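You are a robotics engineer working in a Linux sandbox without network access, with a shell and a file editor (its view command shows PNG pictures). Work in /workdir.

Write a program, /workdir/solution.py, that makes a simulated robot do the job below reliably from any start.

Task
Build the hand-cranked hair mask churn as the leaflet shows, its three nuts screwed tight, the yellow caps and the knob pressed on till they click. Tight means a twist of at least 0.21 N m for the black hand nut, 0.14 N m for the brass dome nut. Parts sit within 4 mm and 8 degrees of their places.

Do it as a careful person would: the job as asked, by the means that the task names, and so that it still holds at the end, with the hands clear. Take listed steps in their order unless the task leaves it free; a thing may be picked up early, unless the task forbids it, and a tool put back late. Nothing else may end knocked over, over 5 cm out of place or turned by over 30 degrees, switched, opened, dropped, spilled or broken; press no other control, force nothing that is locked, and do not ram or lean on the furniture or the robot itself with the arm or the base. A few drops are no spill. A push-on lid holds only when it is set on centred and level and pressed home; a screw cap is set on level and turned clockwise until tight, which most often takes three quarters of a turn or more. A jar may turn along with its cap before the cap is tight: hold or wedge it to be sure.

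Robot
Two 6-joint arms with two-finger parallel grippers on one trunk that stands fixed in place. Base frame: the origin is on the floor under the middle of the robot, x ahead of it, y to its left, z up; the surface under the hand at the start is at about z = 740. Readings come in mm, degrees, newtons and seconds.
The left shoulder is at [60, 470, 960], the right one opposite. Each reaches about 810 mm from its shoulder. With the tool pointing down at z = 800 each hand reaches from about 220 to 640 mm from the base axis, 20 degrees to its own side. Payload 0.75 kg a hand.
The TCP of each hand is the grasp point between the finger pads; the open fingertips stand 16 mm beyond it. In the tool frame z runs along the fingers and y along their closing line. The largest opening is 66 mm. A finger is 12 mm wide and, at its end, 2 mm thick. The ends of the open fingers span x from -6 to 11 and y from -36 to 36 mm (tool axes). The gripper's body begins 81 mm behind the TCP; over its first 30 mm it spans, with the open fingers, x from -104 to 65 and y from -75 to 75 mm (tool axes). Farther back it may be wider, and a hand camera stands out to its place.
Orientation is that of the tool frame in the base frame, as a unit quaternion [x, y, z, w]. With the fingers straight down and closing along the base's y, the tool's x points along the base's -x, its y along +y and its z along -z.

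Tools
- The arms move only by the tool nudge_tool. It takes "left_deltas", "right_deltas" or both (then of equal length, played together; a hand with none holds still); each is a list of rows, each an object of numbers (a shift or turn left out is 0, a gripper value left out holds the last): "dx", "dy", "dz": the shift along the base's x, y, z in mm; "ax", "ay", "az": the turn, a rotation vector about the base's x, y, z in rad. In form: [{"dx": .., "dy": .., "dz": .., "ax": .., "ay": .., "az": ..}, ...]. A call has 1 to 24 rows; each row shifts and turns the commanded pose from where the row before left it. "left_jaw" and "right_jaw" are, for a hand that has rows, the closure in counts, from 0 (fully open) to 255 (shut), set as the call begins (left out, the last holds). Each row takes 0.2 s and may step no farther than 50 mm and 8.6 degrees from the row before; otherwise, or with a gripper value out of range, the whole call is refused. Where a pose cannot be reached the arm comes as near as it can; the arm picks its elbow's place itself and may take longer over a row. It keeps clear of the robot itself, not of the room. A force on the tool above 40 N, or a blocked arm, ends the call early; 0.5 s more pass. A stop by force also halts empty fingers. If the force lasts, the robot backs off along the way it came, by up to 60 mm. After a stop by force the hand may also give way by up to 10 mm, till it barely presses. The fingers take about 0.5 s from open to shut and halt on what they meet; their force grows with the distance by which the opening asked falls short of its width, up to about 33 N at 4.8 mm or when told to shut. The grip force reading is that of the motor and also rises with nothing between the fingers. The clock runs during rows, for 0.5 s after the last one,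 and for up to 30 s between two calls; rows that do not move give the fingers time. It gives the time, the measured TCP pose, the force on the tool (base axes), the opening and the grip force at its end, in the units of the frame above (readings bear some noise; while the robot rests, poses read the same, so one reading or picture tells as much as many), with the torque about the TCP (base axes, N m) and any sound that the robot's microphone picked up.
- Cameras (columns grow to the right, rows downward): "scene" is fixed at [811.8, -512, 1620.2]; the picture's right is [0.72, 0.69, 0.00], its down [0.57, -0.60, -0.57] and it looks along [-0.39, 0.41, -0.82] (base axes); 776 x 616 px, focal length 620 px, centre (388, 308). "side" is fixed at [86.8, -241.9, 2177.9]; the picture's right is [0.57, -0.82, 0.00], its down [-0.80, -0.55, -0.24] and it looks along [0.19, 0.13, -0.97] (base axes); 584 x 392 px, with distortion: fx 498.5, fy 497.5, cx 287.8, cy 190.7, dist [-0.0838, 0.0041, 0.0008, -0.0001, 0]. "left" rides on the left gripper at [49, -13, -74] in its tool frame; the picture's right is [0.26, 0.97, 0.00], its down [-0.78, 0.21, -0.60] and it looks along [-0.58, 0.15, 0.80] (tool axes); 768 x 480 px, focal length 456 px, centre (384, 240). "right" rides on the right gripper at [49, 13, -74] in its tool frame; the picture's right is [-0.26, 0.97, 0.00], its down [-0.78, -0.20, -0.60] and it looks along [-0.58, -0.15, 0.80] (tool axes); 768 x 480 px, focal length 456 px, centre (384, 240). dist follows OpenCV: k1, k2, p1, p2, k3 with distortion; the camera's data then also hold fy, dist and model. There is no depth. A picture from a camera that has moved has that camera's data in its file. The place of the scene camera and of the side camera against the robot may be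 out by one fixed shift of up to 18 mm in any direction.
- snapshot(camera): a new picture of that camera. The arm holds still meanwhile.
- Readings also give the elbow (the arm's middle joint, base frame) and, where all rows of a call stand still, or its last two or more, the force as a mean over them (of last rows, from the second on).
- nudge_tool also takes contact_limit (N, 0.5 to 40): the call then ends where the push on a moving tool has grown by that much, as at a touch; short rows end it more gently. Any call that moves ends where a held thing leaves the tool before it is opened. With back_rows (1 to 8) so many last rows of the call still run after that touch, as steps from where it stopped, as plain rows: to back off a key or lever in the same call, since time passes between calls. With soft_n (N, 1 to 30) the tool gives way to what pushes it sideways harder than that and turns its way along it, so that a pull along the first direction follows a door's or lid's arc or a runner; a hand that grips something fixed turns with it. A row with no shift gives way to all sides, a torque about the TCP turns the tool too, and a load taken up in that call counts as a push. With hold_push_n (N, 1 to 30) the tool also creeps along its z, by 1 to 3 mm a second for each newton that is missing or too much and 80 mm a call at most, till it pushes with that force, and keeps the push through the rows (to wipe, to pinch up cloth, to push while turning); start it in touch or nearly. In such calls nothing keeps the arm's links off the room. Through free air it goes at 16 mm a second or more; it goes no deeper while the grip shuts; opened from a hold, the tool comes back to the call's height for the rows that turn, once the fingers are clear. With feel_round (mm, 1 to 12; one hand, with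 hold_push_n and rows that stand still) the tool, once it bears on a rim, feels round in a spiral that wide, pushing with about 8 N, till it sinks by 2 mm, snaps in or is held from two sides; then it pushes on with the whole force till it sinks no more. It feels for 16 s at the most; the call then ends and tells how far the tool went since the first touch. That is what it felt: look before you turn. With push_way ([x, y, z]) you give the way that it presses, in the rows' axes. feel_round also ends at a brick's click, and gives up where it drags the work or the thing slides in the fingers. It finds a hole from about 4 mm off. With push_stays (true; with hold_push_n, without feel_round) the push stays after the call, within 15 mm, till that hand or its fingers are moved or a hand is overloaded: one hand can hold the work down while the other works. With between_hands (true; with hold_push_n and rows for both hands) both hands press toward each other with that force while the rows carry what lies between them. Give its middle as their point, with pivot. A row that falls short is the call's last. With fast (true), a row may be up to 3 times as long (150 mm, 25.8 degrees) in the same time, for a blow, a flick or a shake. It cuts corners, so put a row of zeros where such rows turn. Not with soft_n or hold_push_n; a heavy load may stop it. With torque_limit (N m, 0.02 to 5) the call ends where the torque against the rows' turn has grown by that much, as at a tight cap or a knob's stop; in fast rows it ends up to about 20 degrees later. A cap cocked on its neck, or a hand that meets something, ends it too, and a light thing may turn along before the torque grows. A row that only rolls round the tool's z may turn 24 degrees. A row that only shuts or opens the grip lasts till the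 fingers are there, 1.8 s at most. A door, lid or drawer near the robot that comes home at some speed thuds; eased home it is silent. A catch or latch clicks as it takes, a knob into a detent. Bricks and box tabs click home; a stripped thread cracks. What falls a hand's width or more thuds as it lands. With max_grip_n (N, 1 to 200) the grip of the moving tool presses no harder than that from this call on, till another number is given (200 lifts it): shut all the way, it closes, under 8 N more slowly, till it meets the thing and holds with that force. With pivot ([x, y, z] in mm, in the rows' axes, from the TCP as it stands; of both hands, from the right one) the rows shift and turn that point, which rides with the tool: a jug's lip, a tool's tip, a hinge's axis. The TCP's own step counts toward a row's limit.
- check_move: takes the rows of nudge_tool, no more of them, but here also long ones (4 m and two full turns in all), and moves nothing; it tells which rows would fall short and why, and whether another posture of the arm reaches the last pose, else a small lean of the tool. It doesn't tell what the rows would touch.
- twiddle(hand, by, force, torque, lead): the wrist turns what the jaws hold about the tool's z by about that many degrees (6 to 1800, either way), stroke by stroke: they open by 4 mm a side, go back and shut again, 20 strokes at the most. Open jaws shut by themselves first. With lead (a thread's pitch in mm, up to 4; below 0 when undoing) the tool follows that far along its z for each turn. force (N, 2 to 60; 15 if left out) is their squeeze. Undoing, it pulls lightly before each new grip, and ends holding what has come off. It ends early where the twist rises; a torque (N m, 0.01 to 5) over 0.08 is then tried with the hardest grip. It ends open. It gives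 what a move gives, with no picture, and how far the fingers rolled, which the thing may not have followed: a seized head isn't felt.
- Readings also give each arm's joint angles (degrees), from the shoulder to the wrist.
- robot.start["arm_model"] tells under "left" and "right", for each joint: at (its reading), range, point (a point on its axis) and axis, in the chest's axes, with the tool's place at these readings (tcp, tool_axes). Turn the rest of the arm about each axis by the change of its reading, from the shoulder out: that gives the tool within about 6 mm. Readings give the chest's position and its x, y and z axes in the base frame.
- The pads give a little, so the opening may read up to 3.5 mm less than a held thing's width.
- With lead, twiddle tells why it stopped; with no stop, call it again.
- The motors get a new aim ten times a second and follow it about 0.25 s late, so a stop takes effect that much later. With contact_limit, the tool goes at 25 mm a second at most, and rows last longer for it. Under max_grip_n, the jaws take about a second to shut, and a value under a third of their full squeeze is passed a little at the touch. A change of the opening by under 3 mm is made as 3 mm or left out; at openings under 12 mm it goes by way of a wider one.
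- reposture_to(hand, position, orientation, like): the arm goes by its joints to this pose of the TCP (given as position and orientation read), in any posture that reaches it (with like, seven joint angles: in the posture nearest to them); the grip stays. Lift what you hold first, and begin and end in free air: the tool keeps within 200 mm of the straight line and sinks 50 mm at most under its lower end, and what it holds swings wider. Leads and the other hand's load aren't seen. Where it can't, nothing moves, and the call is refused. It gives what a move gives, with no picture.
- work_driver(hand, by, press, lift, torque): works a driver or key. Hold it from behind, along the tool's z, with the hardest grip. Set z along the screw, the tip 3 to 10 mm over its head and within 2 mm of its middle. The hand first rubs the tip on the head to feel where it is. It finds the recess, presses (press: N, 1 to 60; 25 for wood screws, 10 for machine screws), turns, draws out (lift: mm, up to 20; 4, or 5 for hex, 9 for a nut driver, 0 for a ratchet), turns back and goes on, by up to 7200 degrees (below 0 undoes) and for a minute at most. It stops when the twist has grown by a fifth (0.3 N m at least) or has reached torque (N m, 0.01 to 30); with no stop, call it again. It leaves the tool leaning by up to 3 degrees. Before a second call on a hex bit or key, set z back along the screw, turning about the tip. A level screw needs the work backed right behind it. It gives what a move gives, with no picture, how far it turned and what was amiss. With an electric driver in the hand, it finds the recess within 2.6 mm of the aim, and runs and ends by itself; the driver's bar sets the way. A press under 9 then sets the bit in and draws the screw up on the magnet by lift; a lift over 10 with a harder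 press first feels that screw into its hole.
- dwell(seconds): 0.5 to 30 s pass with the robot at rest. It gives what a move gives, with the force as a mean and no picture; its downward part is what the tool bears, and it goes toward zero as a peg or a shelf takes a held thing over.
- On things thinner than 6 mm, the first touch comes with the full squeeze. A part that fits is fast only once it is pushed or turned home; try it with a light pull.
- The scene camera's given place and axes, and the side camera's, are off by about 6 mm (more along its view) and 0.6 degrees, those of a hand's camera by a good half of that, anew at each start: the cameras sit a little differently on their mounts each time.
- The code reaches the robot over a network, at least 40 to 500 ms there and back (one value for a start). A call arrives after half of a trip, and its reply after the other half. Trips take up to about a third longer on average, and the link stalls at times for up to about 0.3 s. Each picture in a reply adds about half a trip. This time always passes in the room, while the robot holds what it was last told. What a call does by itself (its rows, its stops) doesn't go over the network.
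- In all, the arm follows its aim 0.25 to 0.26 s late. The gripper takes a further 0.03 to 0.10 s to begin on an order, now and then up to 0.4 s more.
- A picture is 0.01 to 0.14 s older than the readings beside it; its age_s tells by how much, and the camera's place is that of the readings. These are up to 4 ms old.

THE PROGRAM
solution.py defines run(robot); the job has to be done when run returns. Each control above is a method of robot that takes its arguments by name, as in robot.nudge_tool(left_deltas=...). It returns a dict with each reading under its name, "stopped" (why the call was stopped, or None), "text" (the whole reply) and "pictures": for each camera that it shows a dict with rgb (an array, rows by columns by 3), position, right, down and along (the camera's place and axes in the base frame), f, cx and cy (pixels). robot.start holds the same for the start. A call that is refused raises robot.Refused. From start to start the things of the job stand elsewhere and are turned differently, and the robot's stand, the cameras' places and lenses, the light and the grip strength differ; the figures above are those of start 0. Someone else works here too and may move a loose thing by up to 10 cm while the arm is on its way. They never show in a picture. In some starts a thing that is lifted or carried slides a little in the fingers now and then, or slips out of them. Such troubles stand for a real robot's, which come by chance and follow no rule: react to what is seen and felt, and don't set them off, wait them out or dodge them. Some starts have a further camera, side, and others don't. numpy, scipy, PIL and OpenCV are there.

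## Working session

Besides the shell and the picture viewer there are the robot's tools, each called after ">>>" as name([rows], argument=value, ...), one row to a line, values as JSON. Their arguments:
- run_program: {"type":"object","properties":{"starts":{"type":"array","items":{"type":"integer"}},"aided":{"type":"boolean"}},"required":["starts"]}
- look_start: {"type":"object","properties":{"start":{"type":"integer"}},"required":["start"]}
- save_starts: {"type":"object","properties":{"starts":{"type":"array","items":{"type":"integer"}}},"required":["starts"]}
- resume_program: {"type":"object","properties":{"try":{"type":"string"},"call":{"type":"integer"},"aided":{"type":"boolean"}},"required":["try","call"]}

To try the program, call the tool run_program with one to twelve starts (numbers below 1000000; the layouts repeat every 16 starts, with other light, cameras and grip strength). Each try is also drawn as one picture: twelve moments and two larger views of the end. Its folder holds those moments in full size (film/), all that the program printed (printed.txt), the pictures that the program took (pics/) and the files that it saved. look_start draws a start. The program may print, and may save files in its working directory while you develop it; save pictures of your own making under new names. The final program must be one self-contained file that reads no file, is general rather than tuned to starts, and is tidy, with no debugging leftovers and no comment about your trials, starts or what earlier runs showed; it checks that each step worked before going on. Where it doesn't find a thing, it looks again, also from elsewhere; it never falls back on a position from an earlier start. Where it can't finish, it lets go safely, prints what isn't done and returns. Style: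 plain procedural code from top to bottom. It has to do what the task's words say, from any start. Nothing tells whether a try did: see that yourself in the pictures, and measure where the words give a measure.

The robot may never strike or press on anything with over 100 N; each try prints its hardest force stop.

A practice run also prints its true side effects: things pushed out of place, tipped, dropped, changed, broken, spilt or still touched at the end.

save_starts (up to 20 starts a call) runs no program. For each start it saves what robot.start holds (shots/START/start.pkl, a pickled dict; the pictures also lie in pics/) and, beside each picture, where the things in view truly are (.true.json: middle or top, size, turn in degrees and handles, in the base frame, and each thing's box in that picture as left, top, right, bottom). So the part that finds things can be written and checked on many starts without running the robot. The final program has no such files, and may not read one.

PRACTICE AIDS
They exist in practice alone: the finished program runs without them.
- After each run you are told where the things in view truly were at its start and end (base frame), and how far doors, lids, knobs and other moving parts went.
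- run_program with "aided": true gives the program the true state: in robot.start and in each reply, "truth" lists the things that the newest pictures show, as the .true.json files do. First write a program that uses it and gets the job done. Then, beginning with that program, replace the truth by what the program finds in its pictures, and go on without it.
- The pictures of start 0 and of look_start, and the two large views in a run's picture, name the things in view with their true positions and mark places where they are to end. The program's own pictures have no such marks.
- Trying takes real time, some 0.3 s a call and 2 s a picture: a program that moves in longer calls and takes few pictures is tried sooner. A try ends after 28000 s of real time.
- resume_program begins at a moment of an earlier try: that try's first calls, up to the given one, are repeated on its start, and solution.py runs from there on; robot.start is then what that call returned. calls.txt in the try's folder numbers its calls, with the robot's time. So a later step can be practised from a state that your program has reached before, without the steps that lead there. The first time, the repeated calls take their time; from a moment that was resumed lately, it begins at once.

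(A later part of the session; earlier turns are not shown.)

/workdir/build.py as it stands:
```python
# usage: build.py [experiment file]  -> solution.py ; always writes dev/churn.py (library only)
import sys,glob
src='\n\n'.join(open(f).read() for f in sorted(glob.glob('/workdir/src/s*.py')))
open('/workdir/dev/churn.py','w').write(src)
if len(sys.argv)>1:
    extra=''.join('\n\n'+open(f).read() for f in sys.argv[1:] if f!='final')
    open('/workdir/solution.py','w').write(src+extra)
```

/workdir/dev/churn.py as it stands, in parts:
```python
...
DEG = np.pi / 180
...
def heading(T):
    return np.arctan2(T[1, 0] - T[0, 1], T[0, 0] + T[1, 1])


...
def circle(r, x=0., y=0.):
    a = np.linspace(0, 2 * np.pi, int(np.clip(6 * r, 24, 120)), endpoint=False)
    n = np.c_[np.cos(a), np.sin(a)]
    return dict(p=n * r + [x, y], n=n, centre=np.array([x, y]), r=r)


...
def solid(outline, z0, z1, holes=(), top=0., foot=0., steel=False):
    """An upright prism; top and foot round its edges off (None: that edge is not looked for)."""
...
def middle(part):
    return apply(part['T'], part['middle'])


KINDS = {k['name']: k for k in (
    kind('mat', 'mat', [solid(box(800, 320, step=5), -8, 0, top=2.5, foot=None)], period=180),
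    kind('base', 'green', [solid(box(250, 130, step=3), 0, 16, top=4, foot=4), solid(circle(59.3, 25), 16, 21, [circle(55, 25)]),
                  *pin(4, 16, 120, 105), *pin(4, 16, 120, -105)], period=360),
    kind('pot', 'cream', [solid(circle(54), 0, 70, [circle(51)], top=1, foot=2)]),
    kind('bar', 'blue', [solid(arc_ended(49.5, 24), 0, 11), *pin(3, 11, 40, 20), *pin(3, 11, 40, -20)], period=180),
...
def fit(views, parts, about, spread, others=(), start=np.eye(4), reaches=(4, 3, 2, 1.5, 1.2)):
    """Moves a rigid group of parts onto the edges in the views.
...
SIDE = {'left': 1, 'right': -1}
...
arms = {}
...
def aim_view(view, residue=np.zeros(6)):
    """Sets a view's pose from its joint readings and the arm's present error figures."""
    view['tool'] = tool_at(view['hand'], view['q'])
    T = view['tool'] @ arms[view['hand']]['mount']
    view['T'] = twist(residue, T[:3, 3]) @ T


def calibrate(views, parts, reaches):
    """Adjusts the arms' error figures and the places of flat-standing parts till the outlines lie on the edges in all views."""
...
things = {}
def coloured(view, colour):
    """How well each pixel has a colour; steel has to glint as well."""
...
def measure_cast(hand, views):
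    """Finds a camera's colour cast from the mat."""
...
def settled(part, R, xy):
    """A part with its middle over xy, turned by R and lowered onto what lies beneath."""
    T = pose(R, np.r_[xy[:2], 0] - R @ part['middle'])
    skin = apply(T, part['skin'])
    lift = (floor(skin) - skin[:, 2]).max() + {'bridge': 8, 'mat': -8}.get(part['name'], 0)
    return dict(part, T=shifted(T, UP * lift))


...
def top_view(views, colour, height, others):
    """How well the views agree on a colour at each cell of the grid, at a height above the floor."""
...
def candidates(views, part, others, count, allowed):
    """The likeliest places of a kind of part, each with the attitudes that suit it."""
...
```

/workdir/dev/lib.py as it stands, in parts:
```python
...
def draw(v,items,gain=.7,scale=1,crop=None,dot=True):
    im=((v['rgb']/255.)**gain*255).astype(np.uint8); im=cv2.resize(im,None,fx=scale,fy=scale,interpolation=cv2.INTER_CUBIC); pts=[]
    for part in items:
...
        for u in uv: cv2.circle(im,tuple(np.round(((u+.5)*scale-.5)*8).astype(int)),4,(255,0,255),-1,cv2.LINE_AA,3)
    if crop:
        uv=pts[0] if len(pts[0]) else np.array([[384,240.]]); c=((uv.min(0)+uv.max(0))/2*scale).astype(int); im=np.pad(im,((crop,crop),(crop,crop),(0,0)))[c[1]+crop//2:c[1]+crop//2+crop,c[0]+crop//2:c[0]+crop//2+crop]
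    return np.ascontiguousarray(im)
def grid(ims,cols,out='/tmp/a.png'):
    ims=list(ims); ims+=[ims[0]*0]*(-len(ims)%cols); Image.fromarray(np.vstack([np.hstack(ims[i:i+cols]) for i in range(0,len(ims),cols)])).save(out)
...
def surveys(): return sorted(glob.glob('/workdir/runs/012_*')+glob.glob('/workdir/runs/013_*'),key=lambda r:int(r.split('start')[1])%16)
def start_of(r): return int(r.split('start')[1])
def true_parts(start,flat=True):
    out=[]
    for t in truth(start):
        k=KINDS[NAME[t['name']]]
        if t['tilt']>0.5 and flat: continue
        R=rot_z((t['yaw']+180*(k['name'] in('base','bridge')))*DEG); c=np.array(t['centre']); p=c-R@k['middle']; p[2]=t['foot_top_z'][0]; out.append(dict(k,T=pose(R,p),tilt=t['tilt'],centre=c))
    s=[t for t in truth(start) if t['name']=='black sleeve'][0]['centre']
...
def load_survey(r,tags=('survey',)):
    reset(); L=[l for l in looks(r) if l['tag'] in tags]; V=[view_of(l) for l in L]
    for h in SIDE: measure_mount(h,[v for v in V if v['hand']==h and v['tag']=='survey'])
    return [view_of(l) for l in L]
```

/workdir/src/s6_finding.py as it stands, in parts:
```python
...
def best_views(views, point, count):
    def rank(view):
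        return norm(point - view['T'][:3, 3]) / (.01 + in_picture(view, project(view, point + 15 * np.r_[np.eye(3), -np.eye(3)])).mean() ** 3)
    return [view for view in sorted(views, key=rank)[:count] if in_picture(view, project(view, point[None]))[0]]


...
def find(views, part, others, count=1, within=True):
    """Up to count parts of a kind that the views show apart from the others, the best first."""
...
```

```bash
cd /workdir && cat dev/lib.py dev/hook.py dev/xlib.py dev/x14.py dev/t_find.py dev/d_small.py
```

```text
import sys,pickle,json,glob; sys.path.insert(0,'/workdir/dev')
import churn as C
from churn import *
from PIL import Image
np.set_printoptions(linewidth=200,suppress=True,precision=2)
def reset():
    for h in SIDE: arms[h]=dict(mount=MOUNT[h],slack=np.zeros(6),held=None,width=66); set_errors(h,np.zeros(12))
reset()
def looks(run):
    """records of a run made with hook.py, each with its picture"""
    d=glob.glob(f'/workdir/runs/{run}*')[0] if not run.startswith('/') else run
    L=pickle.load(open(d+'/looks.pkl','rb')); fs=sorted((f for f in glob.glob(d+'/pics/*.png') if f.endswith(('left.png','right.png')) and not f.split('/')[-1].startswith('000_')),key=lambda f:int(f.split('/')[-1].split('_')[0]))
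    for l,f in zip(L,fs): l['file']=f
    return L
def old(run):
    out=[]
    for s in pickle.load(open(f'/workdir/runs/{run}/shots.pkl','rb')):
        h=s['cam']; p=s['pic']; u,_,vt=np.linalg.svd(np.transpose([p['right'],p['down'],p['along']]))
        out.append(dict(hand=h,read=solve_chain(h,pose(u@vt,p['position'])@inverse(MOUNT[h])),width=s['r'][h+'_width'],tag=s['tag'],rgb=p['rgb']))
    return out
def view_of(l,logged=False):
    h=l['hand']; a=arms[h]
    if logged: set_errors(h,l['errors']); a['mount']=l['mount']
    a['width']=l['width']; note_reading(h,chain(h,l['read'])[0])
    rgb=l['rgb'] if 'rgb' in l else np.array(Image.open(l['file']).convert('RGB'))
    v=make_view(h,dict(rgb=rgb,f=455.9,cx=384,cy=240)); v['rgb']=rgb; v['tag']=l['tag']; return v
def draw(v,items,gain=.7,scale=1,crop=None,dot=True):
    im=((v['rgb']/255.)**gain*255).astype(np.uint8); im=cv2.resize(im,None,fx=scale,fy=scale,interpolation=cv2.INTER_CUBIC); pts=[]
    for part in items:
        uv=outline(v,part,items)['uv']; pts.append(uv)
        for u in uv: cv2.circle(im,tuple(np.round(((u+.5)*scale-.5)*8).astype(int)),4,(255,0,255),-1,cv2.LINE_AA,3)
    if crop:
        uv=pts[0] if len(pts[0]) else np.array([[384,240.]]); c=((uv.min(0)+uv.max(0))/2*scale).astype(int); im=np.pad(im,((crop,crop),(crop,crop),(0,0)))[c[1]+crop//2:c[1]+crop//2+crop,c[0]+crop//2:c[0]+crop//2+crop]
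    return np.ascontiguousarray(im)
def grid(ims,cols,out='/tmp/a.png'):
    ims=list(ims); ims+=[ims[0]*0]*(-len(ims)%cols); Image.fromarray(np.vstack([np.hstack(ims[i:i+cols]) for i in range(0,len(ims),cols)])).save(out)
def truth(start): return json.load(open(f'/workdir/shots/{start%16}/pics/000_scene.true.json'))['things']
def dims_step(build,par,obs,free,reach=1.5,prior=.7,eps=.1,par0=None,spread=(3,3,3,.05,.05,.05)):
    """one Gauss-Newton step on dimensions; obs: list of [view, T, others]; each view's pose is free"""
    keys=list(free); sh=kind('x','',build(par)); alt=[kind('x','',build({**par,k:par[k]+eps})) for k in keys]; H=np.eye(len(keys))/prior**2; g=np.zeros(len(keys)); qs=[]
    if par0: g-=np.array([par[k]-par0[k] for k in keys])/prior**2
    for o in obs:
        v,T=o[0],o[1]; others=o[2] if len(o)>2 else ()
        m,q,n,_=fit([v],[dict(sh,T=T)],T[:3,3],spread,others,reaches=(reach,reach)); o[1]=T=m@T; qs.append(q)
        L=outline(v,dict(sh,T=T),others)
        if len(L['uv'])<20: continue
        d,s=seek(v,L,reach); A=sensitivity(v,L,T[:3,3]); B=[]
        for a in alt:
            M=outline(v,dict(a,T=T),others); D=norm(L['points'][:,None]-M['points'][None])+5*(L['solid'][:,None]!=M['solid'][None])+2*(1-L['n']@M['n'].T); j=D.argmin(1); ok=D[np.arange(len(j)),j]<1.2
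            b=((M['uv'][j]-L['uv'])*unit(L['n']+M['n'][j])).sum(1)/eps; B.append(np.where(ok,b,0))
        B=np.array(B).T; w=s*(1+L['contour'])/(1+(d/(.5*reach))**2)**2/(2*reach**2)
        Haa=A.T@(A*w[:,None])+np.diag(np.array(spread,float)**-2); Hab=A.T@(B*w[:,None]); K=np.linalg.solve(Haa,Hab)
        H+=B.T@(B*w[:,None])-Hab.T@K; g+=B.T@(w*d)-K.T@(A.T@(w*d))
    x=np.linalg.solve(H,g); sd=np.sqrt(np.diag(np.linalg.inv(H)))
    for k,a in zip(keys,x): par[k]=round(float(par[k]+np.clip(a,-.6,.6)),3)
    return np.array(qs),dict(zip(keys,sd.round(2)))

import os
NAME={'churn base':'base','enamel pot':'pot','pivot bar':'bar','wire paddle':'paddle','black sleeve':'sleeve','brass bush':'bush','small gear':'gear','green bridge':'bridge','steel collar':'collar','big gear':'big gear','crank arm':'crank','yellow shaft cap':'cap'}
def surveys(): return sorted(glob.glob('/workdir/runs/012_*')+glob.glob('/workdir/runs/013_*'),key=lambda r:int(r.split('start')[1])%16)
def start_of(r): return int(r.split('start')[1])
def true_parts(start,flat=True):
    out=[]
    for t in truth(start):
        k=KINDS[NAME[t['name']]]
        if t['tilt']>0.5 and flat: continue
        R=rot_z((t['yaw']+180*(k['name'] in('base','bridge')))*DEG); c=np.array(t['centre']); p=c-R@k['middle']; p[2]=t['foot_top_z'][0]; out.append(dict(k,T=pose(R,p),tilt=t['tilt'],centre=c))
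    s=[t for t in truth(start) if t['name']=='black sleeve'][0]['centre']
    return [dict(KINDS['mat'],T=at(s[0]+48,s[1]-350,748,np.pi/2),tilt=0)]+out
def load_survey(r,tags=('survey',)):
    reset(); L=[l for l in looks(r) if l['tag'] in tags]; V=[view_of(l) for l in L]
    for h in SIDE: measure_mount(h,[v for v in V if v['hand']==h and v['tag']=='survey'])
    return [view_of(l) for l in L]
import pickle as _pickle
LOG = []
TAG = ['']
_make_view = make_view
def make_view(hand, picture):
    v = _make_view(hand, picture)
    a = arms[hand]
    LOG.append(dict(hand=hand, read=a['q'].copy(), width=a['width'], tag=TAG[0], errors=a['errors'].copy(), mount=a['mount'].copy(), slack=a['slack'].copy()))
    _pickle.dump(LOG, open('looks.pkl', 'wb'))
    return v
def tool_frame(hand, point, yaw, tilt):
    out = unit(np.r_[point[:2] - SHOULDER[hand][:2], 0])
    return turn(np.cross(out, UP) * tilt) @ rot_z(yaw) @ DOWN

def reachable(hand, T, reach=578):
    q = joints_for(hand, T) / DEG
    return (norm(T[:3, 3] - T[:3, 2] * HAND - SHOULDER[hand]) < reach and q[1] < 67 and q[2] < 150 and abs(q[3]) < 110 and 18 < q[4] < 120 and abs(q[5]) < 168)

def sighting(hand, point, R, distance):
    along = R @ MOUNT[hand][:3, :3] @ unit(np.array([0, -.2, 1]))
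    return pose(R, point - along * distance - R @ MOUNT[hand][:3, 3])

LOW = np.array([[0,0,16],[-104,28,-84],[-104,-28,-84],[66,0,-70],[0,75,-81],[0,-75,-81]])
def jgo(hand, T):
    q0, q1 = arms[hand]['q'], joints_for(hand, T)
    low = min(apply(tool_at(hand, q0 + (q1 - q0) * t), LOW)[:, 2].min() for t in np.linspace(0, 1, 15))
    path = [q1]
    if low < 885:
        path = [joints_for(hand, shifted(arms[hand]['T'], UP * (890 - low))), joints_for(hand, shifted(T, UP * (890 - low))), q1]
    r = follow(hand, path, pace=40, rest=1)
    if r['stopped'] or 'reach' in r['text']: print(TAG, r['stopped'], r['text'][:200])

def run(r):
    global robot
    robot = r
    start_arms()
    park = {h: pose(DOWN, [300, 400 * SIDE[h], 1040]) for h in SIDE}
    for h in ('right', 'left'): jgo(h, park[h])
    for h in ('right', 'left'):
        TAG[0] = 'survey'; views = []
        for x, y, yaw in ((330, 430, 15), (330, 270, 15), (330, 100, 15), (450, 20, -20), (500, 0, 100), (560, 120, 50), (570, 280, 15), (570, 440, 15), (440, 360, -50), (430, 230, 110)):
            p = np.array([x, y * SIDE[h], 748.])
            for tilt in np.arange(0, 50, 5) * DEG:
                T = sighting(h, p, tool_frame(h, p, -SIDE[h] * yaw * DEG, tilt), 320)
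                if reachable(h, T): break
            else:
                print('skip', h, x, y); continue
            jgo(h, T); views.append(look(h))
        TAG[0] = ''; jgo(h, park[h])
from lib import *
import time
ORDER=['base','bridge','pot','bar','big gear','sleeve','knob','bush','cap','dome nut','nut','gear','crank','paddle','collar']
def whole(r,verbose=True):
    t0=time.time(); V=load_survey(r); things.clear()
    for h in SIDE: measure_cast(h,[v for v in V if v['hand']==h])
    xy,ways=candidates(V,KINDS['mat'],[],1,True)[0]; mat=settled(KINDS['mat'],ways[len(ways)//2],xy)
    calibrate(V,[mat],(25,20,16,12,9,7,5,4,3)); things['mat']=mat
    print(start_of(r),'mat',xy,len(ways),mat['T'][:3,3].round(1),round(heading(mat['T'])/DEG,1),round(time.time()-t0))
    TR=truth(start_of(r))
    for n in ORDER:
        t=time.time(); k=KINDS[n]; F=find(V,k,list(things.values()),k['count']); s=''
        for i,f in enumerate(F[:k['count']+1]):
            e=[norm(middle(f)-x['centre']) for x in TR if NAME[x['name']]==n]
            s+=f" [{f['score']:.2f} c{f['cs']:.2f} t{lean(f['T'])/DEG:.0f} e{min(e) if e else -1:.0f}]"+('|' if i==k['count']-1 else '')
        for i,f in enumerate(F[:k['count']]): things[f'{n} {i}']=f
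        ok=len(F)>=k['count'] and F[k['count']-1]['score']>.55 and (len(F)==k['count'] or F[k['count']]['score']<F[k['count']-1]['score']-.12)
        if verbose or not ok: print('  ',n,s,f'{time.time()-t:.1f}s')
        if n in NAME.values() and n!='cap':
            for x in TR:
                if NAME[x['name']]==n and F:
                    f=min(F[:k['count']],key=lambda f:norm(middle(f)-x['centre'])); d=middle(f)-x['centre']
                    if n=='base': off=d
                    ye=wrap(heading(f['T'])/DEG-x['yaw']-180*(n in('base','bridge')),k['period']) if k['period'] and x['tilt']<40 else 0
                    if norm(d-off)>3 or abs(lean(f['T'])/DEG-x['tilt'])>4 or abs(ye)>4: print('   BAD',n,(d-off).round(1),round(lean(f['T'])/DEG),x['tilt'],round(ye))
        if n=='big gear': calibrate(V,list(things.values()),(6,5,4,3,2,2,1.5))
    pickle.dump({k:(p['name'],p['T']) for k,p in things.items()},open(r+'/found.pkl','wb'))
    return V
if __name__=='__main__':
    for i in sys.argv[1:]: V=whole(surveys()[int(i)],len(sys.argv)==2)
    grid([draw(V[j],list(things.values())) for j in (1,8,11,18)],2)
from lib import *
def nut(p): return [solid(circle(p['rb']),0,p['hb'],[circle(p['ri'])]),solid(lobed(p['r'],p['d'],8),p['hb'],p['h1'],[circle(p['ri'])],top=p['f']),solid(circle(p['rt']),p['h1'],p['h'],[circle(p['ri'])],foot=None)]
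def collar(p): return [solid(circle(p['r']),0,p['h'],[circle(p['ri'])])]
def bush(p): return [solid(circle(p['rb']),0,p['hb'],[circle(p['ri'])]),solid(circle(p['r']),p['hb'],p['h'],[circle(p['ri'])])]
def cyl(p): return [solid(circle(p['r']),0,p['h'],top=p['f'],foot=p['g'])]
def knob(p): return [solid(circle(p['r']),0,p['h']-p['f'],[circle(p['ri'])],top=None),solid(circle(p['r']),p['h']-2*p['f'],p['h'],top=p['f'],foot=None)]
def gear(p): return [solid(toothed(10,[(p['r0'],p['w0']),(p['r1'],p['w1']),(p['r2'],p['w2'])]),0,p['h'],[box(p['s'],p['s'],yaw=p['a']/10)])]
def big(p): return [solid(toothed(15,[(p['r0'],p['w0']),(p['r1'],p['w1']),(p['r2'],p['w2'])]),0,p['h']),solid(circle(p['rh']),p['h'],p['hh']),solid(box(p['s'],p['s'],yaw=p['a']/10),p['hh'],p['H'],[circle(p['ri'])])]
def crank(p): return [solid(circle(p['r']),0,p['h'],[box(p['s'],p['s'],yaw=p['a']/10)]),solid(box(p['L']-13,p['W'],(p['L']+13)/2),0,p['h2'],top=p['f'])]+pin(p['rp'],p['h2'],p['H'],p['x'])
def sleeve(p): return [solid(circle(p['r']),0,p['h'],[circle(p['ri'])])]
def bar(p):
    a=np.linspace(-1,1,5)*np.arcsin(p['W']/2/p['R']); arc=np.c_[np.cos(a),np.sin(a)]*p['R']
    return [solid(polygon(np.vstack([arc,-arc]),1.5),0,p['h'])]+pin(p['rp'],p['h'],p['H'],p['x'])+pin(p['rp'],p['h'],p['H'],-p['x'])
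def paddle(p): return [solid(circle(p['r']),0,p['h']),solid(box(p['s'],p['s'],yaw=p['a']/10),p['h'],p['h2'])]+pin(p['rp'],p['h2'],p['H'],0,1)+[w for k in range(4) for w in wire_loop(k*np.pi/2,p['R'],p['z0'],p['z1'],p['w'])]
def pot(p): return [solid(circle(p['r']),0,p['h'],[circle(p['ri'])],top=p['f'],foot=p['g'])]
P=dict(nut=dict(rb=8,hb=4,ri=3.8,r=14,d=.6,h1=15,f=.8,rt=12.5,h=16),collar=dict(r=12,h=8,ri=4.4),bush=dict(rb=9,hb=7,ri=6.3,r=14,h=15),cap=dict(r=9,h=14,f=2.5,g=.5),dome=dict(r=12,h=18,f=3,g=.5),
 knob=dict(r=11,h=30,ri=4,f=3),gear=dict(r0=15,w0=2.3,r1=20,w1=2.6,r2=23.5,w2=.9,h=12,s=9,a=0),big=dict(r0=25,w0=2.3,r1=30,w1=2.6,r2=33.5,w2=.9,h=12,rh=11,hh=34,s=15,a=0,H=44,ri=4.4),
 crank=dict(r=15.5,h=10,s=16,a=0,L=54.5,W=18,h2=10,f=1,rp=4,H=26,x=45),sleeve=dict(r=10,h=82,ri=4.4),bar=dict(R=49.5,W=24,h=10,rp=3,H=40,x=20),paddle=dict(r=6,h=84,s=8.4,a=0,h2=96,rp=3.5,H=103,R=17,z0=5,z1=45,w=1.6),pot=dict(r=54,h=70,ri=51,f=1,g=2))
B=dict(nut=nut,collar=collar,bush=bush,cap=cyl,dome=cyl,knob=knob,gear=gear,big=big,crank=crank,sleeve=sleeve,bar=bar,paddle=paddle,pot=pot)
FIX=dict(nut='r',collar='r',bush='r',cap='r',dome='r',knob='r',gear='r2',big='r2',crank='L',sleeve='h',bar='R',paddle='H',pot='r')
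def init(v,sh,pix,Rs,mid,zc,reach=30):
    out=[]
    for R in Rs:
        c=on_level(v,np.array(pix,float),zc); T=pose(R,c-R@mid); L=outline(v,sh,T)
        if len(L['uv'])<15: continue
        d,sc=slide(v,L,reach); c=on_level(v,np.array(pix)+d,zc); out.append((sc,pose(R,c-R@mid),c))
    out.sort(key=lambda o:-o[0]); res=[]
    for sc,T,c in out[:8]:
        m,q,n,_=fit([v],[(sh,T)],c,[6,6,6,.15,.15,.15],reaches=(10,8,6,4,3,2,2,1.5)); res.append((q,m@T))
    return max(res,key=lambda r:r[0])
Y=lambda n,per=360:[rot_z(a*DEG*per/n) for a in range(n)]
TILT=lambda ts,per=360,n=1:[turn([np.cos(a)*t*DEG,np.sin(a)*t*DEG,0])@R for t in ts for a in np.arange(12 if t<80 else 24)*2*np.pi/(12 if t<80 else 24) for R in Y(n,per)]
if __name__=='__main__':
    A=old('005_start0'); S=old('007_start16')
    def pa(i,x,y): return (A[i],(x%300+234,y%300+30))
    def ps(i,x,y): return (S[i],((x%384)*2,(y%240)*2))
    J=dict(nut=([pa(2,733,97),pa(3,1050,62),ps(4,180,307)],Y(4,45)+TILT([20,35],45,3),[0,0,9],757),
      collar=([pa(4,1335,110),pa(5,1645,82),ps(7,1372,342)],TILT([28]),[0,0,4],749),
      bush=([pa(24,148,118),pa(25,440,118),pa(26,747,103),pa(27,1046,100),ps(9,582,530)],Y(1)+TILT([33]),[0,0,9],755),
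      cap=([pa(8,744,388),pa(9,1061,380),pa(10,1356,392),pa(11,1650,392),ps(5,459,302),ps(6,961,311)],Y(1),[0,0,7],747),
      dome=([pa(6,136,395),pa(7,452,387),ps(7,1333,302)],TILT([15,30]),[0,0,9],754),
      knob=([pa(12,170,697),pa(13,437,705),ps(5,563,321)],TILT([90]),[0,0,15],759),
      gear=([pa(14,749,697),pa(15,1043,688),ps(8,190,550)],Y(30,180),[0,0,6],754),
      big=([pa(16,1347,650),pa(17,1643,648),ps(3,1345,62)],Y(90),[0,0,10],758),
      crank=([pa(18,190,1030),pa(19,380,1000),ps(2,908,63)],Y(72),[0,0,6],754),
      sleeve=([pa(28,1353,115),pa(29,1637,133)],Y(1),[0,0,82],830),
      bar=([pa(34,1355,380),pa(35,1645,375),ps(14,1077,790)],Y(36,180),[0,0,10],750),
      paddle=([pa(32,707,470),pa(33,990,350)],[R@rot_z(a*DEG) for R in [turn([np.cos(a)*np.pi/2,np.sin(a)*np.pi/2,0])@rot_z(a) for a in np.arange(72)*5*DEG] for a in (45,)],[0,0,28],753))
    ims=[]; out={}
    for k in (sys.argv[1:] or J):
        shots,Rs,mid,zc=J[k]; ob=[]
        for l,pix in shots:
            v=view_of(l); q,T=init(v,B[k](P[k]),pix,Rs,np.array(mid,float),zc); ob.append([v,T])
        p0=dict(P[k])
        for it in range(10): q,sd=dims_step(B[k],P[k],ob,[a for a in P[k] if a!=FIX[k]],reach=3.5 if it<4 else 2.5 if it<7 else 1.5,prior=1,par0=p0,spread=(5,5,5,.1,.1,.1))
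        print(k,' '.join(f'{a}={b:.2f}({sd.get(a,0):.1f})' for a,b in P[k].items()),q.round(2),[round(lean(o[1])/DEG) for o in ob])
        ims+=[draw(o[0],[(B[k](P[k]),o[1])],scale=1.2,crop=260) for o in ob]; out[k]=[o[1] for o in ob]
    grid(ims,7); pickle.dump((P,out),open('/tmp/dims.pkl','wb'))
```

View /workdir/start0/pics/000_scene.png

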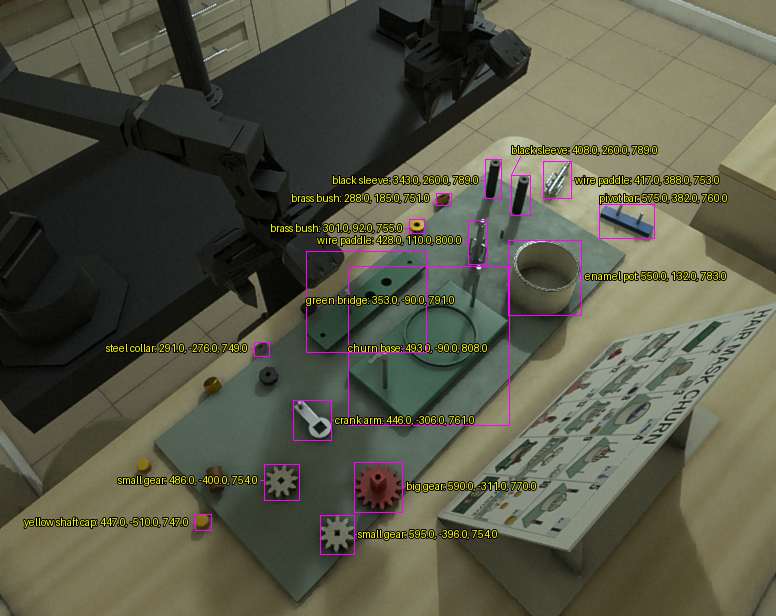

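```bash
cd /workdir && export OMP_NUM_THREADS=1 && python3 build.py && cd dev && python3 -c "
from lib import *
print([start_of(r) for r in surveys()])" && cat > t_mat.py <<'E'
from lib import *
import time
for i in sys.argv[1:]:
    r=surveys()[int(i)]; V=load_survey(r); things.clear()
    for h in SIDE: measure_cast(h,[v for v in V if v['hand']==h])
    xy,ways=candidates(V,KINDS['mat'],[],1,True)[0]; mat=settled(KINDS['mat'],ways[len(ways)//2],xy)
    ev=top_view(V,'mat',0,[])
    t=time.time(); calibrate(V,[mat],(25,20,16,12,9,7,5,4,3))
    tm=true_parts(start_of(r))[0]
    print(start_of(r),xy,len(ways),mat['T'][:3,3].round(1),round(heading(mat['T'])/DEG,1),'true',tm['T'][:3,3],round(fit(V,[mat],middle(mat),[.01]*3+[1e-5]*3,reaches=(2,))[1],2),(arms['left']['errors'][:6]/DEG).round(1),(arms['right']['errors'][:6]/DEG).round(1),round(time.time()-t,1))
    if len(sys.argv)==2: grid([cv2.resize(draw(v,[mat],scale=1),None,fx=.5,fy=.5,interpolation=cv2.INTER_AREA) for v in V],4)
E
(python3 t_mat.py 0 1 2 3 4 5 6 7 > /tmp/o1 & python3 t_mat.py 8 9 10 11 12 13 14 15 > /tmp/o2; wait); cat /tmp/o1 /tmp/o2
```

```text
[96, 97, 98, 99, 100, 1108, 101, 102, 103, 104, 105, 106, 107, 2109, 3118, 4127]
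96 [448. -88.] 1 [463.  -90.3 748. ] 90.0 true [456. -90. 748.] 0.78 [ 0.2  0.2 -0.1 -0.7 -0.7 -1.9] [ 0.2 -0.4  0.3 -1.  -2.1  1.7] 0.3
97 [464.  12.] 2 [454.6  10.1 748. ] 90.0 true [456.  10. 748.] 0.76 [ 0.1 -0.2  0.2 -0.3  1.   2. ] [-0.1  0.1 -0.2  0.4  1.4 -1.1] 0.3
98 [464.   4.] 1 [452.9  13.7 748. ] 90.4 true [456.  10. 748.] 0.79 [ 0.4 -0.1  0.3  0.   1.7  0.3] [-0.5 -0.2  0.1  2.9  0.9  0.5] 0.3
99 [496.  20.] 2 [497.4  19.  748. ] 90.9 true [506.  10. 748.] 0.46 [ 1.   0.4  0.4 -0.2 -0.   2.2] [ 1.3  0.2 -0.2 -1.4 -0.4  1. ] 0.3
100 [452. -36.] 2 [460.  -38.9 748. ] 90.0 true [456. -40. 748.] 0.78 [-0.6  0.2 -0.1  2.2 -0.6  4.3] [ 0.3  0.3 -0.2 -1.  -0.3 -1.6] 0.3
1108 [452. -36.] 2 [459.6 -38.6 748. ] 90.0 true [456. -40. 748.] 0.79 [-0.6  0.2 -0.1  2.3 -0.6  4.2] [ 0.4  0.3 -0.2 -1.  -0.3 -1.7] 0.3
101 [460.   0.] 2 [458.1  12.2 748. ] 90.2 true [456.  10. 748.] 0.77 [ 0.3 -0.   0.2 -0.6  0.  -1.9] [-0.7 -0.  -0.   2.7 -0.5 -3.8] 0.3
102 [452.  12.] 1 [457.9  10.1 748. ] 90.0 true [456.  10. 748.] 0.79 [-0.4  0.   0.2  1.4 -1.2 -0.5] [ 0.4  0.2 -0.4 -1.3  1.  -0.2] 0.3
103 [508. -32.] 2 [503. -44. 748.] 89.7 true [506. -40. 748.] 0.72 [ 0.7 -0.   0.1 -2.9  0.8 -3.5] [ 0.2  0.2  0.1 -1.5  1.7 -0.2] 0.3
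104 [ 456. -100.] 1 [459.7 -84.9 748. ] 90.5 true [456. -90. 748.] 0.77 [-0.   0.2  0.2  1.9  0.6 -1.3] [-0.  -0.2 -0.1  1.5 -0.9  1.3] 0.3
105 [416. -44.] 2 [402.3 -39.8 748. ] 90.1 true [406. -40. 748.] 0.8 [ 0.9  0.2  0.2 -2.9  1.5 -1.4] [-0.6 -0.2  0.2  2.2  1.3 -0.5] 0.3
106 [456.  12.] 2 [459.1  10.  748. ] 90.2 true [456.  10. 748.] 0.72 [ 0.3 -0.2  0.2 -0.9  1.2 -0.8] [ 0.8 -0.2 -0.2 -2.6 -1.2 -2.2] 0.3
107 [440.  24.] 2 [456.4  10.2 748. ] 90.0 true [456.  10. 748.] 0.7 [-1.4  0.3 -0.   4.9  0.   0.7] [ 1.1 -0.   0.2 -3.9  0.1  0.7] 0.3
2109 [456.  12.] 2 [457.8   7.2 748. ] 89.8 true [456.  10. 748.] 0.59 [-0.   0.1  0.  -0.7 -0.5 -0.3] [ 0.3 -0.2  0.  -1.5  0.7 -2. ] 0.3
3118 [456. -40.] 1 [461.5 -35.2 748. ] 90.2 true [456. -40. 748.] 0.61 [0.6 0.  0.4 0.3 0.6 2.1] [ 0.8  0.  -0.2 -1.7 -1.6 -1.4] 0.3
4127 [456.   0.] 1 [450.9   9.9 748. ] 90.0 true [456.  10. 748.] 0.8 [-0.5 -0.4 -0.   1.9  2.6 -2.6] [ 0.9  0.1 -0.3 -2.8  2.1 -2.4] 0.3
```

```bash
cd /workdir/dev && export OMP_NUM_THREADS=1 && python3 t_mat.py 3 && cat > /tmp/t.py <<'E'
import sys; sys.path.insert(0,'/workdir/dev')
from lib import *
V=load_survey(surveys()[3])
for h in SIDE: measure_cast(h,[v for v in V if v['hand']==h])
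grid([cv2.resize(np.uint8(255*coloured(v,'mat')),None,fx=.5,fy=.5,interpolation=cv2.INTER_AREA) for v in V],4,'/tmp/b.png')
E
python3 /tmp/t.py
```

```text
99 [496.  20.] 2 [497.4  19.  748. ] 90.9 true [506.  10. 748.] 0.46 [ 1.   0.4  0.4 -0.2 -0.   2.2] [ 1.3  0.2 -0.2 -1.4 -0.4  1. ] 0.3
```

View /tmp/a.png

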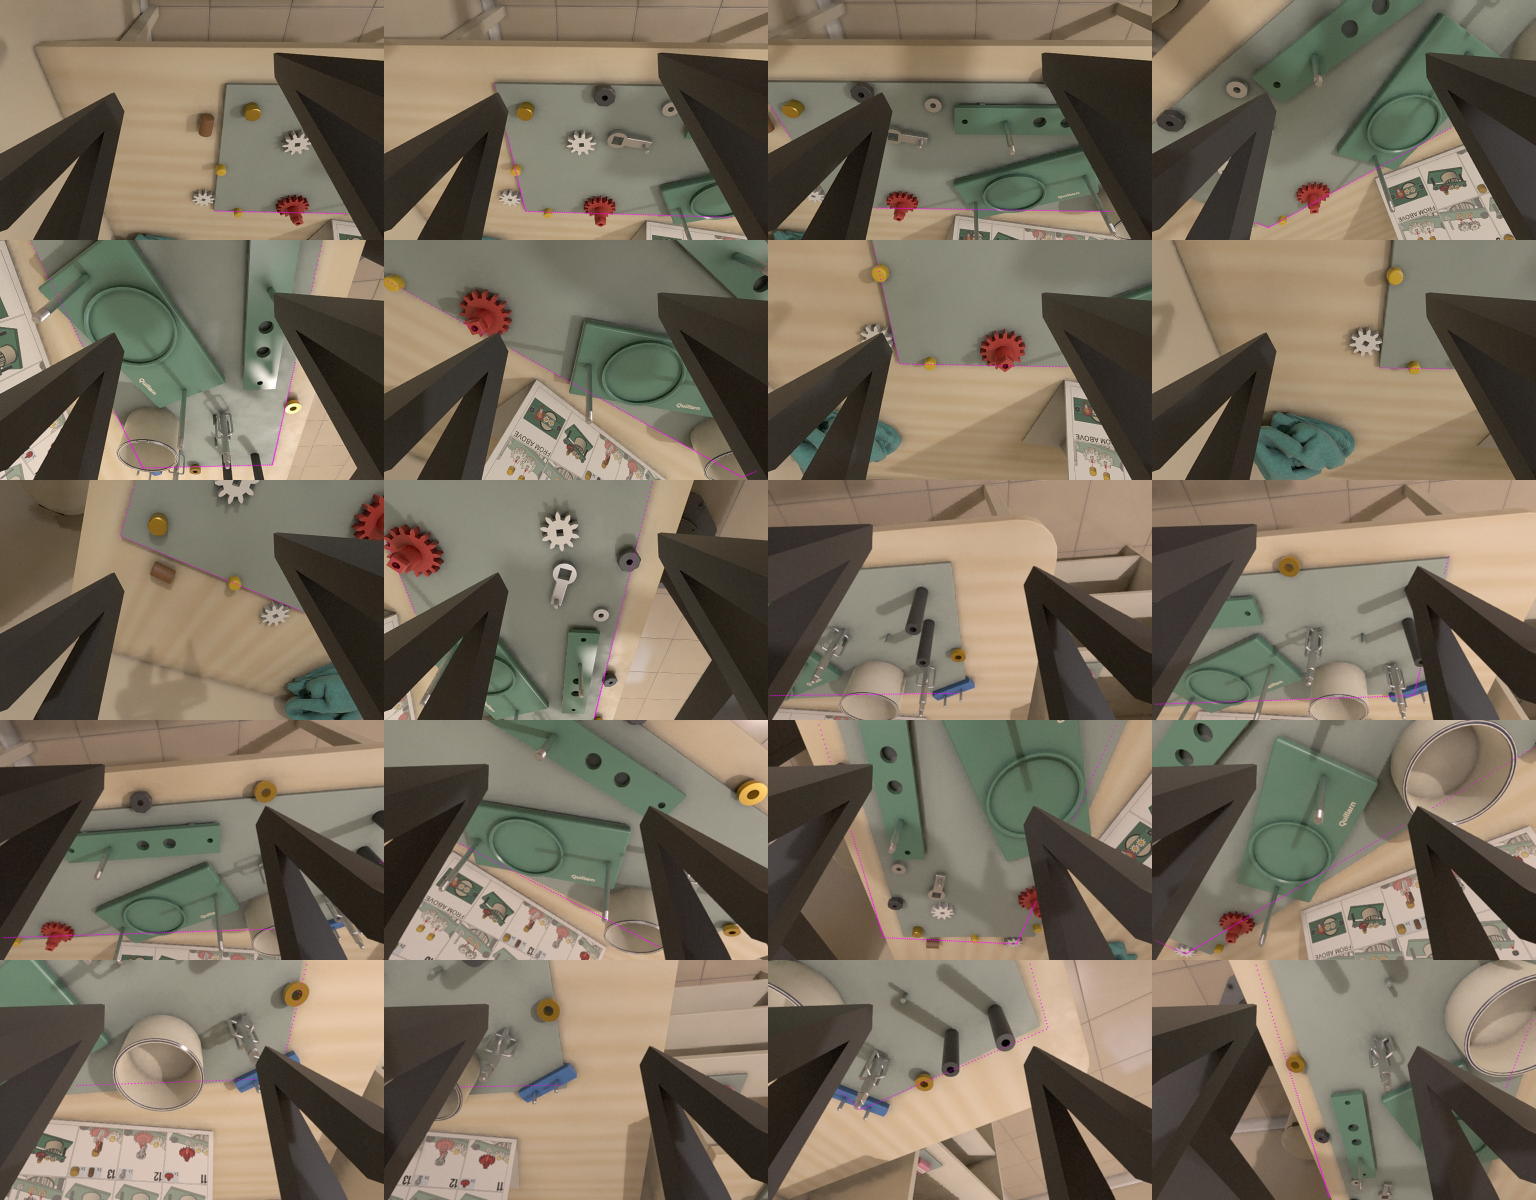

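View /tmp/b.png

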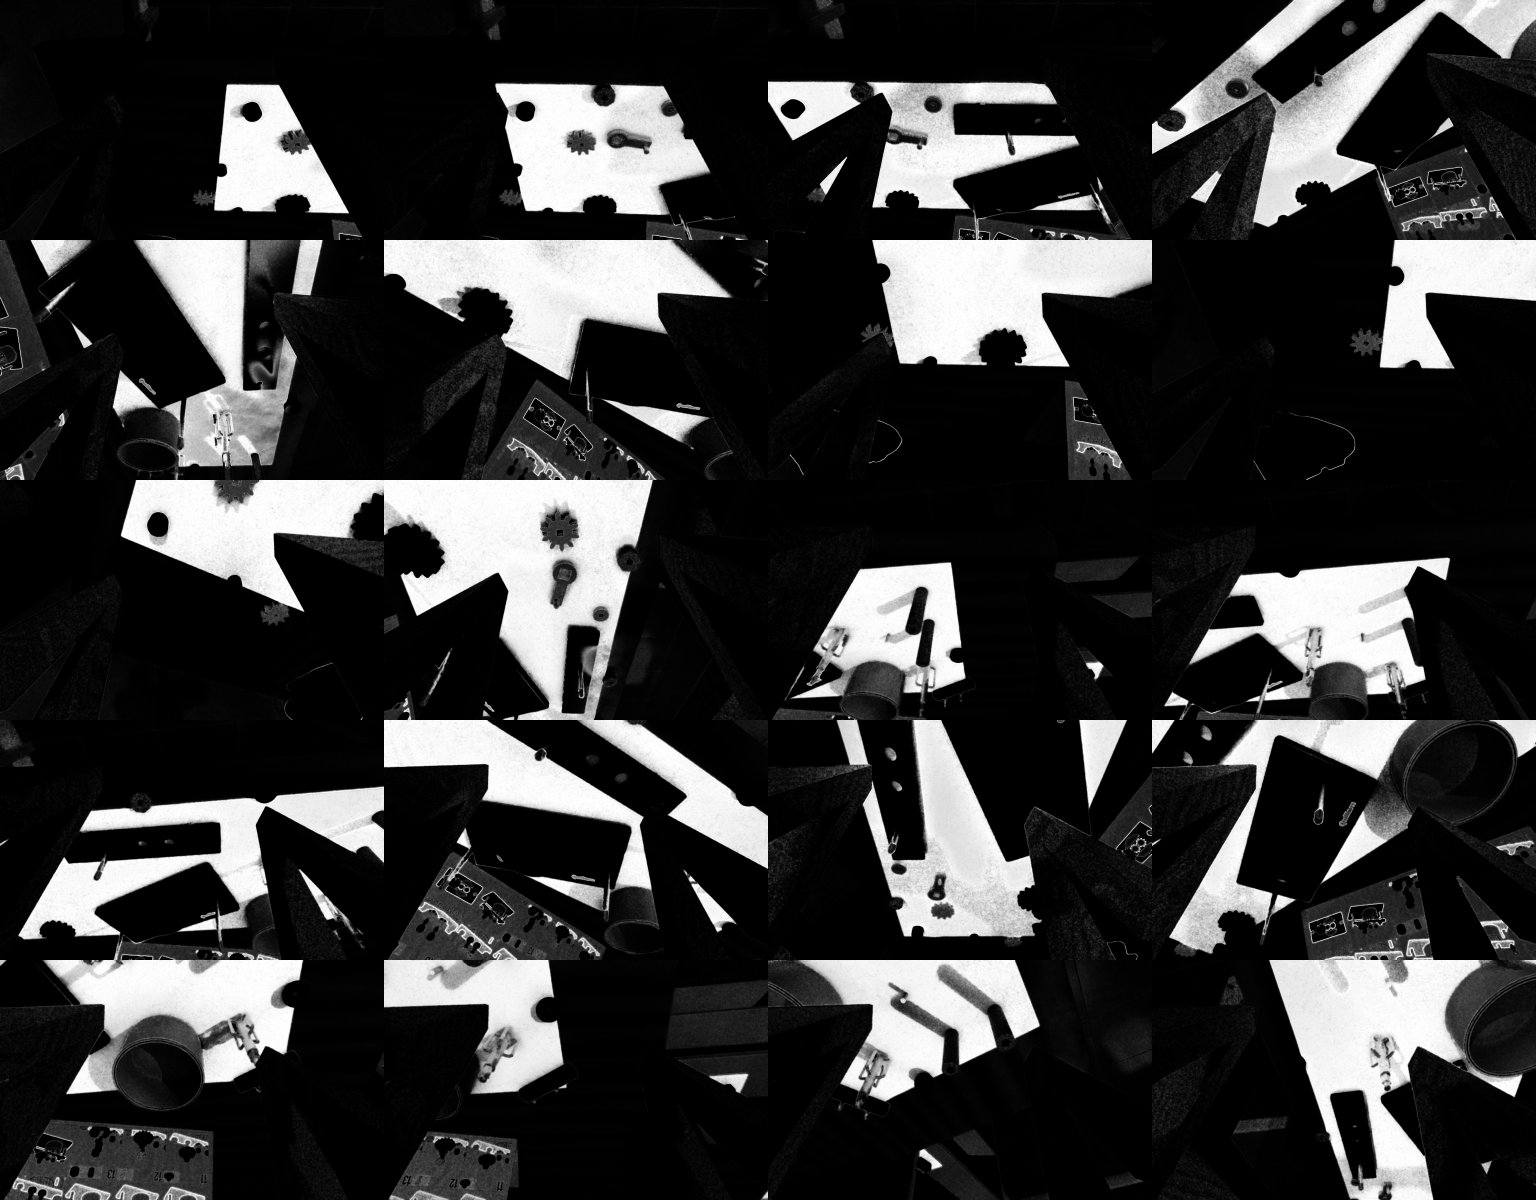

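```bash
cd /workdir/dev && export OMP_NUM_THREADS=1 && cat > t_mat.py <<'E'
from lib import *
import time
for i in sys.argv[1:]:
    r=surveys()[int(i)]; V=load_survey(r); things.clear()
    for h in SIDE: measure_cast(h,[v for v in V if v['hand']==h])
    xy,ways=candidates(V,KINDS['mat'],[],1,True)[0]; mat=settled(KINDS['mat'],ways[len(ways)//2],xy)
    t=time.time()
    M=[dict(v,image=cv2.merge([100+100*cv2.morphologyEx(cv2.blur(coloured(v,'mat'),(3,3)),cv2.MORPH_CLOSE,np.ones((41,41)))]*3)) for v in V]
    calibrate(M,[mat],(50,40,30,25,20,16,12,9,7,5))
    for v in V: aim_view(v)
    calibrate(V,[mat],(5,4,3))
    tm=true_parts(start_of(r))[0]
    print(start_of(r),xy,len(ways),mat['T'][:3,3].round(1),round(heading(mat['T'])/DEG,1),'true',tm['T'][:3,3],round(fit(V,[mat],middle(mat),[.01]*3+[1e-5]*3,reaches=(2,))[1],2),(arms['left']['errors'][:6]/DEG).round(1),(arms['right']['errors'][:6]/DEG).round(1),round(time.time()-t,1))
    if len(sys.argv)==2: grid([cv2.resize(draw(v,[mat],scale=1),None,fx=.5,fy=.5,interpolation=cv2.INTER_AREA) for v in V],4)
E
(python3 t_mat.py 0 1 2 3 4 5 6 7 > /tmp/o1 & python3 t_mat.py 8 9 10 11 12 13 14 15 > /tmp/o2; wait); cat /tmp/o1 /tmp/o2
```

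```text
96 [448. -88.] 1 [463.2 -90.3 748. ] 90.0 true [456. -90. 748.] 0.78 [ 0.2  0.2 -0.1 -0.7 -0.7 -1.9] [ 0.2 -0.5  0.3 -1.  -2.1  1.7] 0.7
97 [464.  12.] 2 [454.7  10.2 748. ] 90.0 true [456.  10. 748.] 0.73 [ 0.  -0.1  0.1 -0.2  1.   1.9] [-0.1  0.1 -0.2  0.4  1.4 -1.1] 0.7
98 [464.   4.] 1 [452.8  13.8 748. ] 90.4 true [456.  10. 748.] 0.79 [ 0.4 -0.1  0.3  0.   1.7  0.3] [-0.5 -0.2  0.1  2.9  0.9  0.5] 0.6
99 [496.  20.] 2 [509.5   9.3 748. ] 90.0 true [506.  10. 748.] 0.69 [-0.1  0.1 -0.1  0.1 -0.3  5.3] [ 0.4  0.2 -0.2 -1.4 -0.4  1. ] 0.7
100 [452. -36.] 2 [460.  -38.8 748. ] 90.0 true [456. -40. 748.] 0.78 [-0.6  0.2 -0.   2.2 -0.6  4.3] [ 0.3  0.2 -0.2 -1.  -0.3 -1.6] 0.7
1108 [452. -36.] 2 [459.6 -38.6 748. ] 90.0 true [456. -40. 748.] 0.79 [-0.6  0.2 -0.   2.3 -0.6  4.2] [ 0.4  0.3 -0.2 -1.  -0.3 -1.7] 0.6
101 [460.   0.] 2 [458.1  12.3 748. ] 90.2 true [456.  10. 748.] 0.77 [ 0.3 -0.   0.2 -0.6  0.  -1.9] [-0.7 -0.  -0.   2.7 -0.5 -3.8] 0.7
102 [452.  12.] 1 [457.9  10.1 748. ] 90.0 true [456.  10. 748.] 0.79 [-0.4  0.   0.2  1.4 -1.2 -0.5] [ 0.4  0.2 -0.4 -1.3  1.  -0.2] 0.6
103 [508. -32.] 2 [503.1 -44.3 748. ] 89.7 true [506. -40. 748.] 0.72 [ 0.6 -0.   0.1 -2.9  0.8 -3.5] [ 0.2  0.2  0.1 -1.5  1.7 -0.2] 0.7
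104 [ 456. -100.] 1 [459.8 -84.8 748. ] 90.5 true [456. -90. 748.] 0.77 [-0.   0.2  0.2  1.9  0.6 -1.3] [ 0.  -0.2 -0.1  1.5 -0.9  1.3] 0.6
105 [416. -44.] 2 [402.1 -39.8 748. ] 90.1 true [406. -40. 748.] 0.8 [ 0.9  0.2  0.2 -2.9  1.5 -1.4] [-0.6 -0.2  0.2  2.2  1.3 -0.5] 0.6
106 [456.  12.] 2 [459.1  10.  748. ] 90.2 true [456.  10. 748.] 0.72 [ 0.4 -0.2  0.1 -0.9  1.3 -0.8] [ 0.8 -0.2 -0.2 -2.6 -1.3 -2.2] 0.7
107 [440.  24.] 2 [455.5  10.7 748. ] 90.1 true [456.  10. 748.] 0.72 [-1.4  0.4 -0.1  4.8  0.3  0.6] [ 1.2 -0.   0.2 -3.9  0.1  0.7] 0.6
2109 [456.  12.] 2 [457.9   7.9 748. ] 89.8 true [456.  10. 748.] 0.63 [-0.1  0.1  0.  -0.4 -0.4 -0.5] [ 0.3 -0.2  0.1 -1.6  0.7 -2. ] 0.6
3118 [456. -40.] 1 [459.3 -36.9 748. ] 90.5 true [456. -40. 748.] 0.79 [ 0.5 -0.3  0.5 -0.3  0.7  3.1] [ 1.  -0.  -0.2 -1.7 -1.6 -1.5] 0.7
4127 [456.   0.] 1 [450.8  10.  748. ] 90.1 true [456.  10. 748.] 0.8 [-0.5 -0.4 -0.   1.9  2.6 -2.6] [ 0.9  0.1 -0.2 -2.8  2.1 -2.4] 0.7
```

```bash
cd /workdir && python3 - <<'E'
import re
s=open('src/s6_finding.py').read()
s+='''

def find_mat(views):
    """Finds the mat, and with it a first calibration of both arms."""
    xy, ways = candidates(views, KINDS['mat'], [], 1, True)[0]
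    mat = settled(KINDS['mat'], ways[len(ways) // 2], xy)
    masks = [cv2.morphologyEx(cv2.blur(coloured(view, 'mat'), (3, 3)), cv2.MORPH_CLOSE, np.ones((41, 41))) for view in views]
    calibrate([dict(view, image=cv2.merge([100 + 100 * mask] * 3)) for view, mask in zip(views, masks)], [mat],
              (50, 40, 30, 25, 20, 16, 12, 9, 7, 5))
    for view in views:
        aim_view(view)
    calibrate(views, [mat], (5, 4, 3))
    return mat
'''
open('src/s6_finding.py','w').write(s)
s=open('dev/t_find.py').read()
s=s.replace("""    xy,ways=candidates(V,KINDS['mat'],[],1,True)[0]; mat=settled(KINDS['mat'],ways[len(ways)//2],xy)
    calibrate(V,[mat],(25,20,16,12,9,7,5,4,3)); things['mat']=mat
    print(start_of(r),'mat',xy,len(ways),""","""    things['mat']=mat=find_mat(V)
    print(start_of(r),'mat',""")
open('dev/t_find.py','w').write(s)
E
python3 build.py; cd dev; export OMP_NUM_THREADS=1; cat > /tmp/t.py <<'E'
import sys; sys.path.insert(0,'/workdir/dev')
from lib import *
ims=[]
for i in (0,2,7):
    r=surveys()[i]; V=load_survey(r); things.clear()
    for h in SIDE: measure_cast(h,[v for v in V if v['hand']==h])
    things['mat']=find_mat(V)
    for n in ('base','bridge','bar','big gear'):
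        things[n]=find(V,KINDS[n],list(things.values()))[0]
    calibrate(V,list(things.values()),(6,5,4,3,2,2,1.5))
    p=find(V,KINDS['pot'],list(things.values()))[0]; print(p['score'],p['T'][:3,3])
    for v in best_views(V,middle(p),2): ims+= [draw(v,[p],scale=1.6,crop=500), draw(v,[dict(p,solids=[solid(circle(.1),35,35.1)])],scale=1.6,crop=500)]
grid(ims,4)
E
python3 /tmp/t.py
```

```text
0.6908674481394579 [554.87 131.09 748.21]
0.7307047225734143 [557.86 223.68 747.88]
0.751563541179501 [549.72 232.67 747.84]
```

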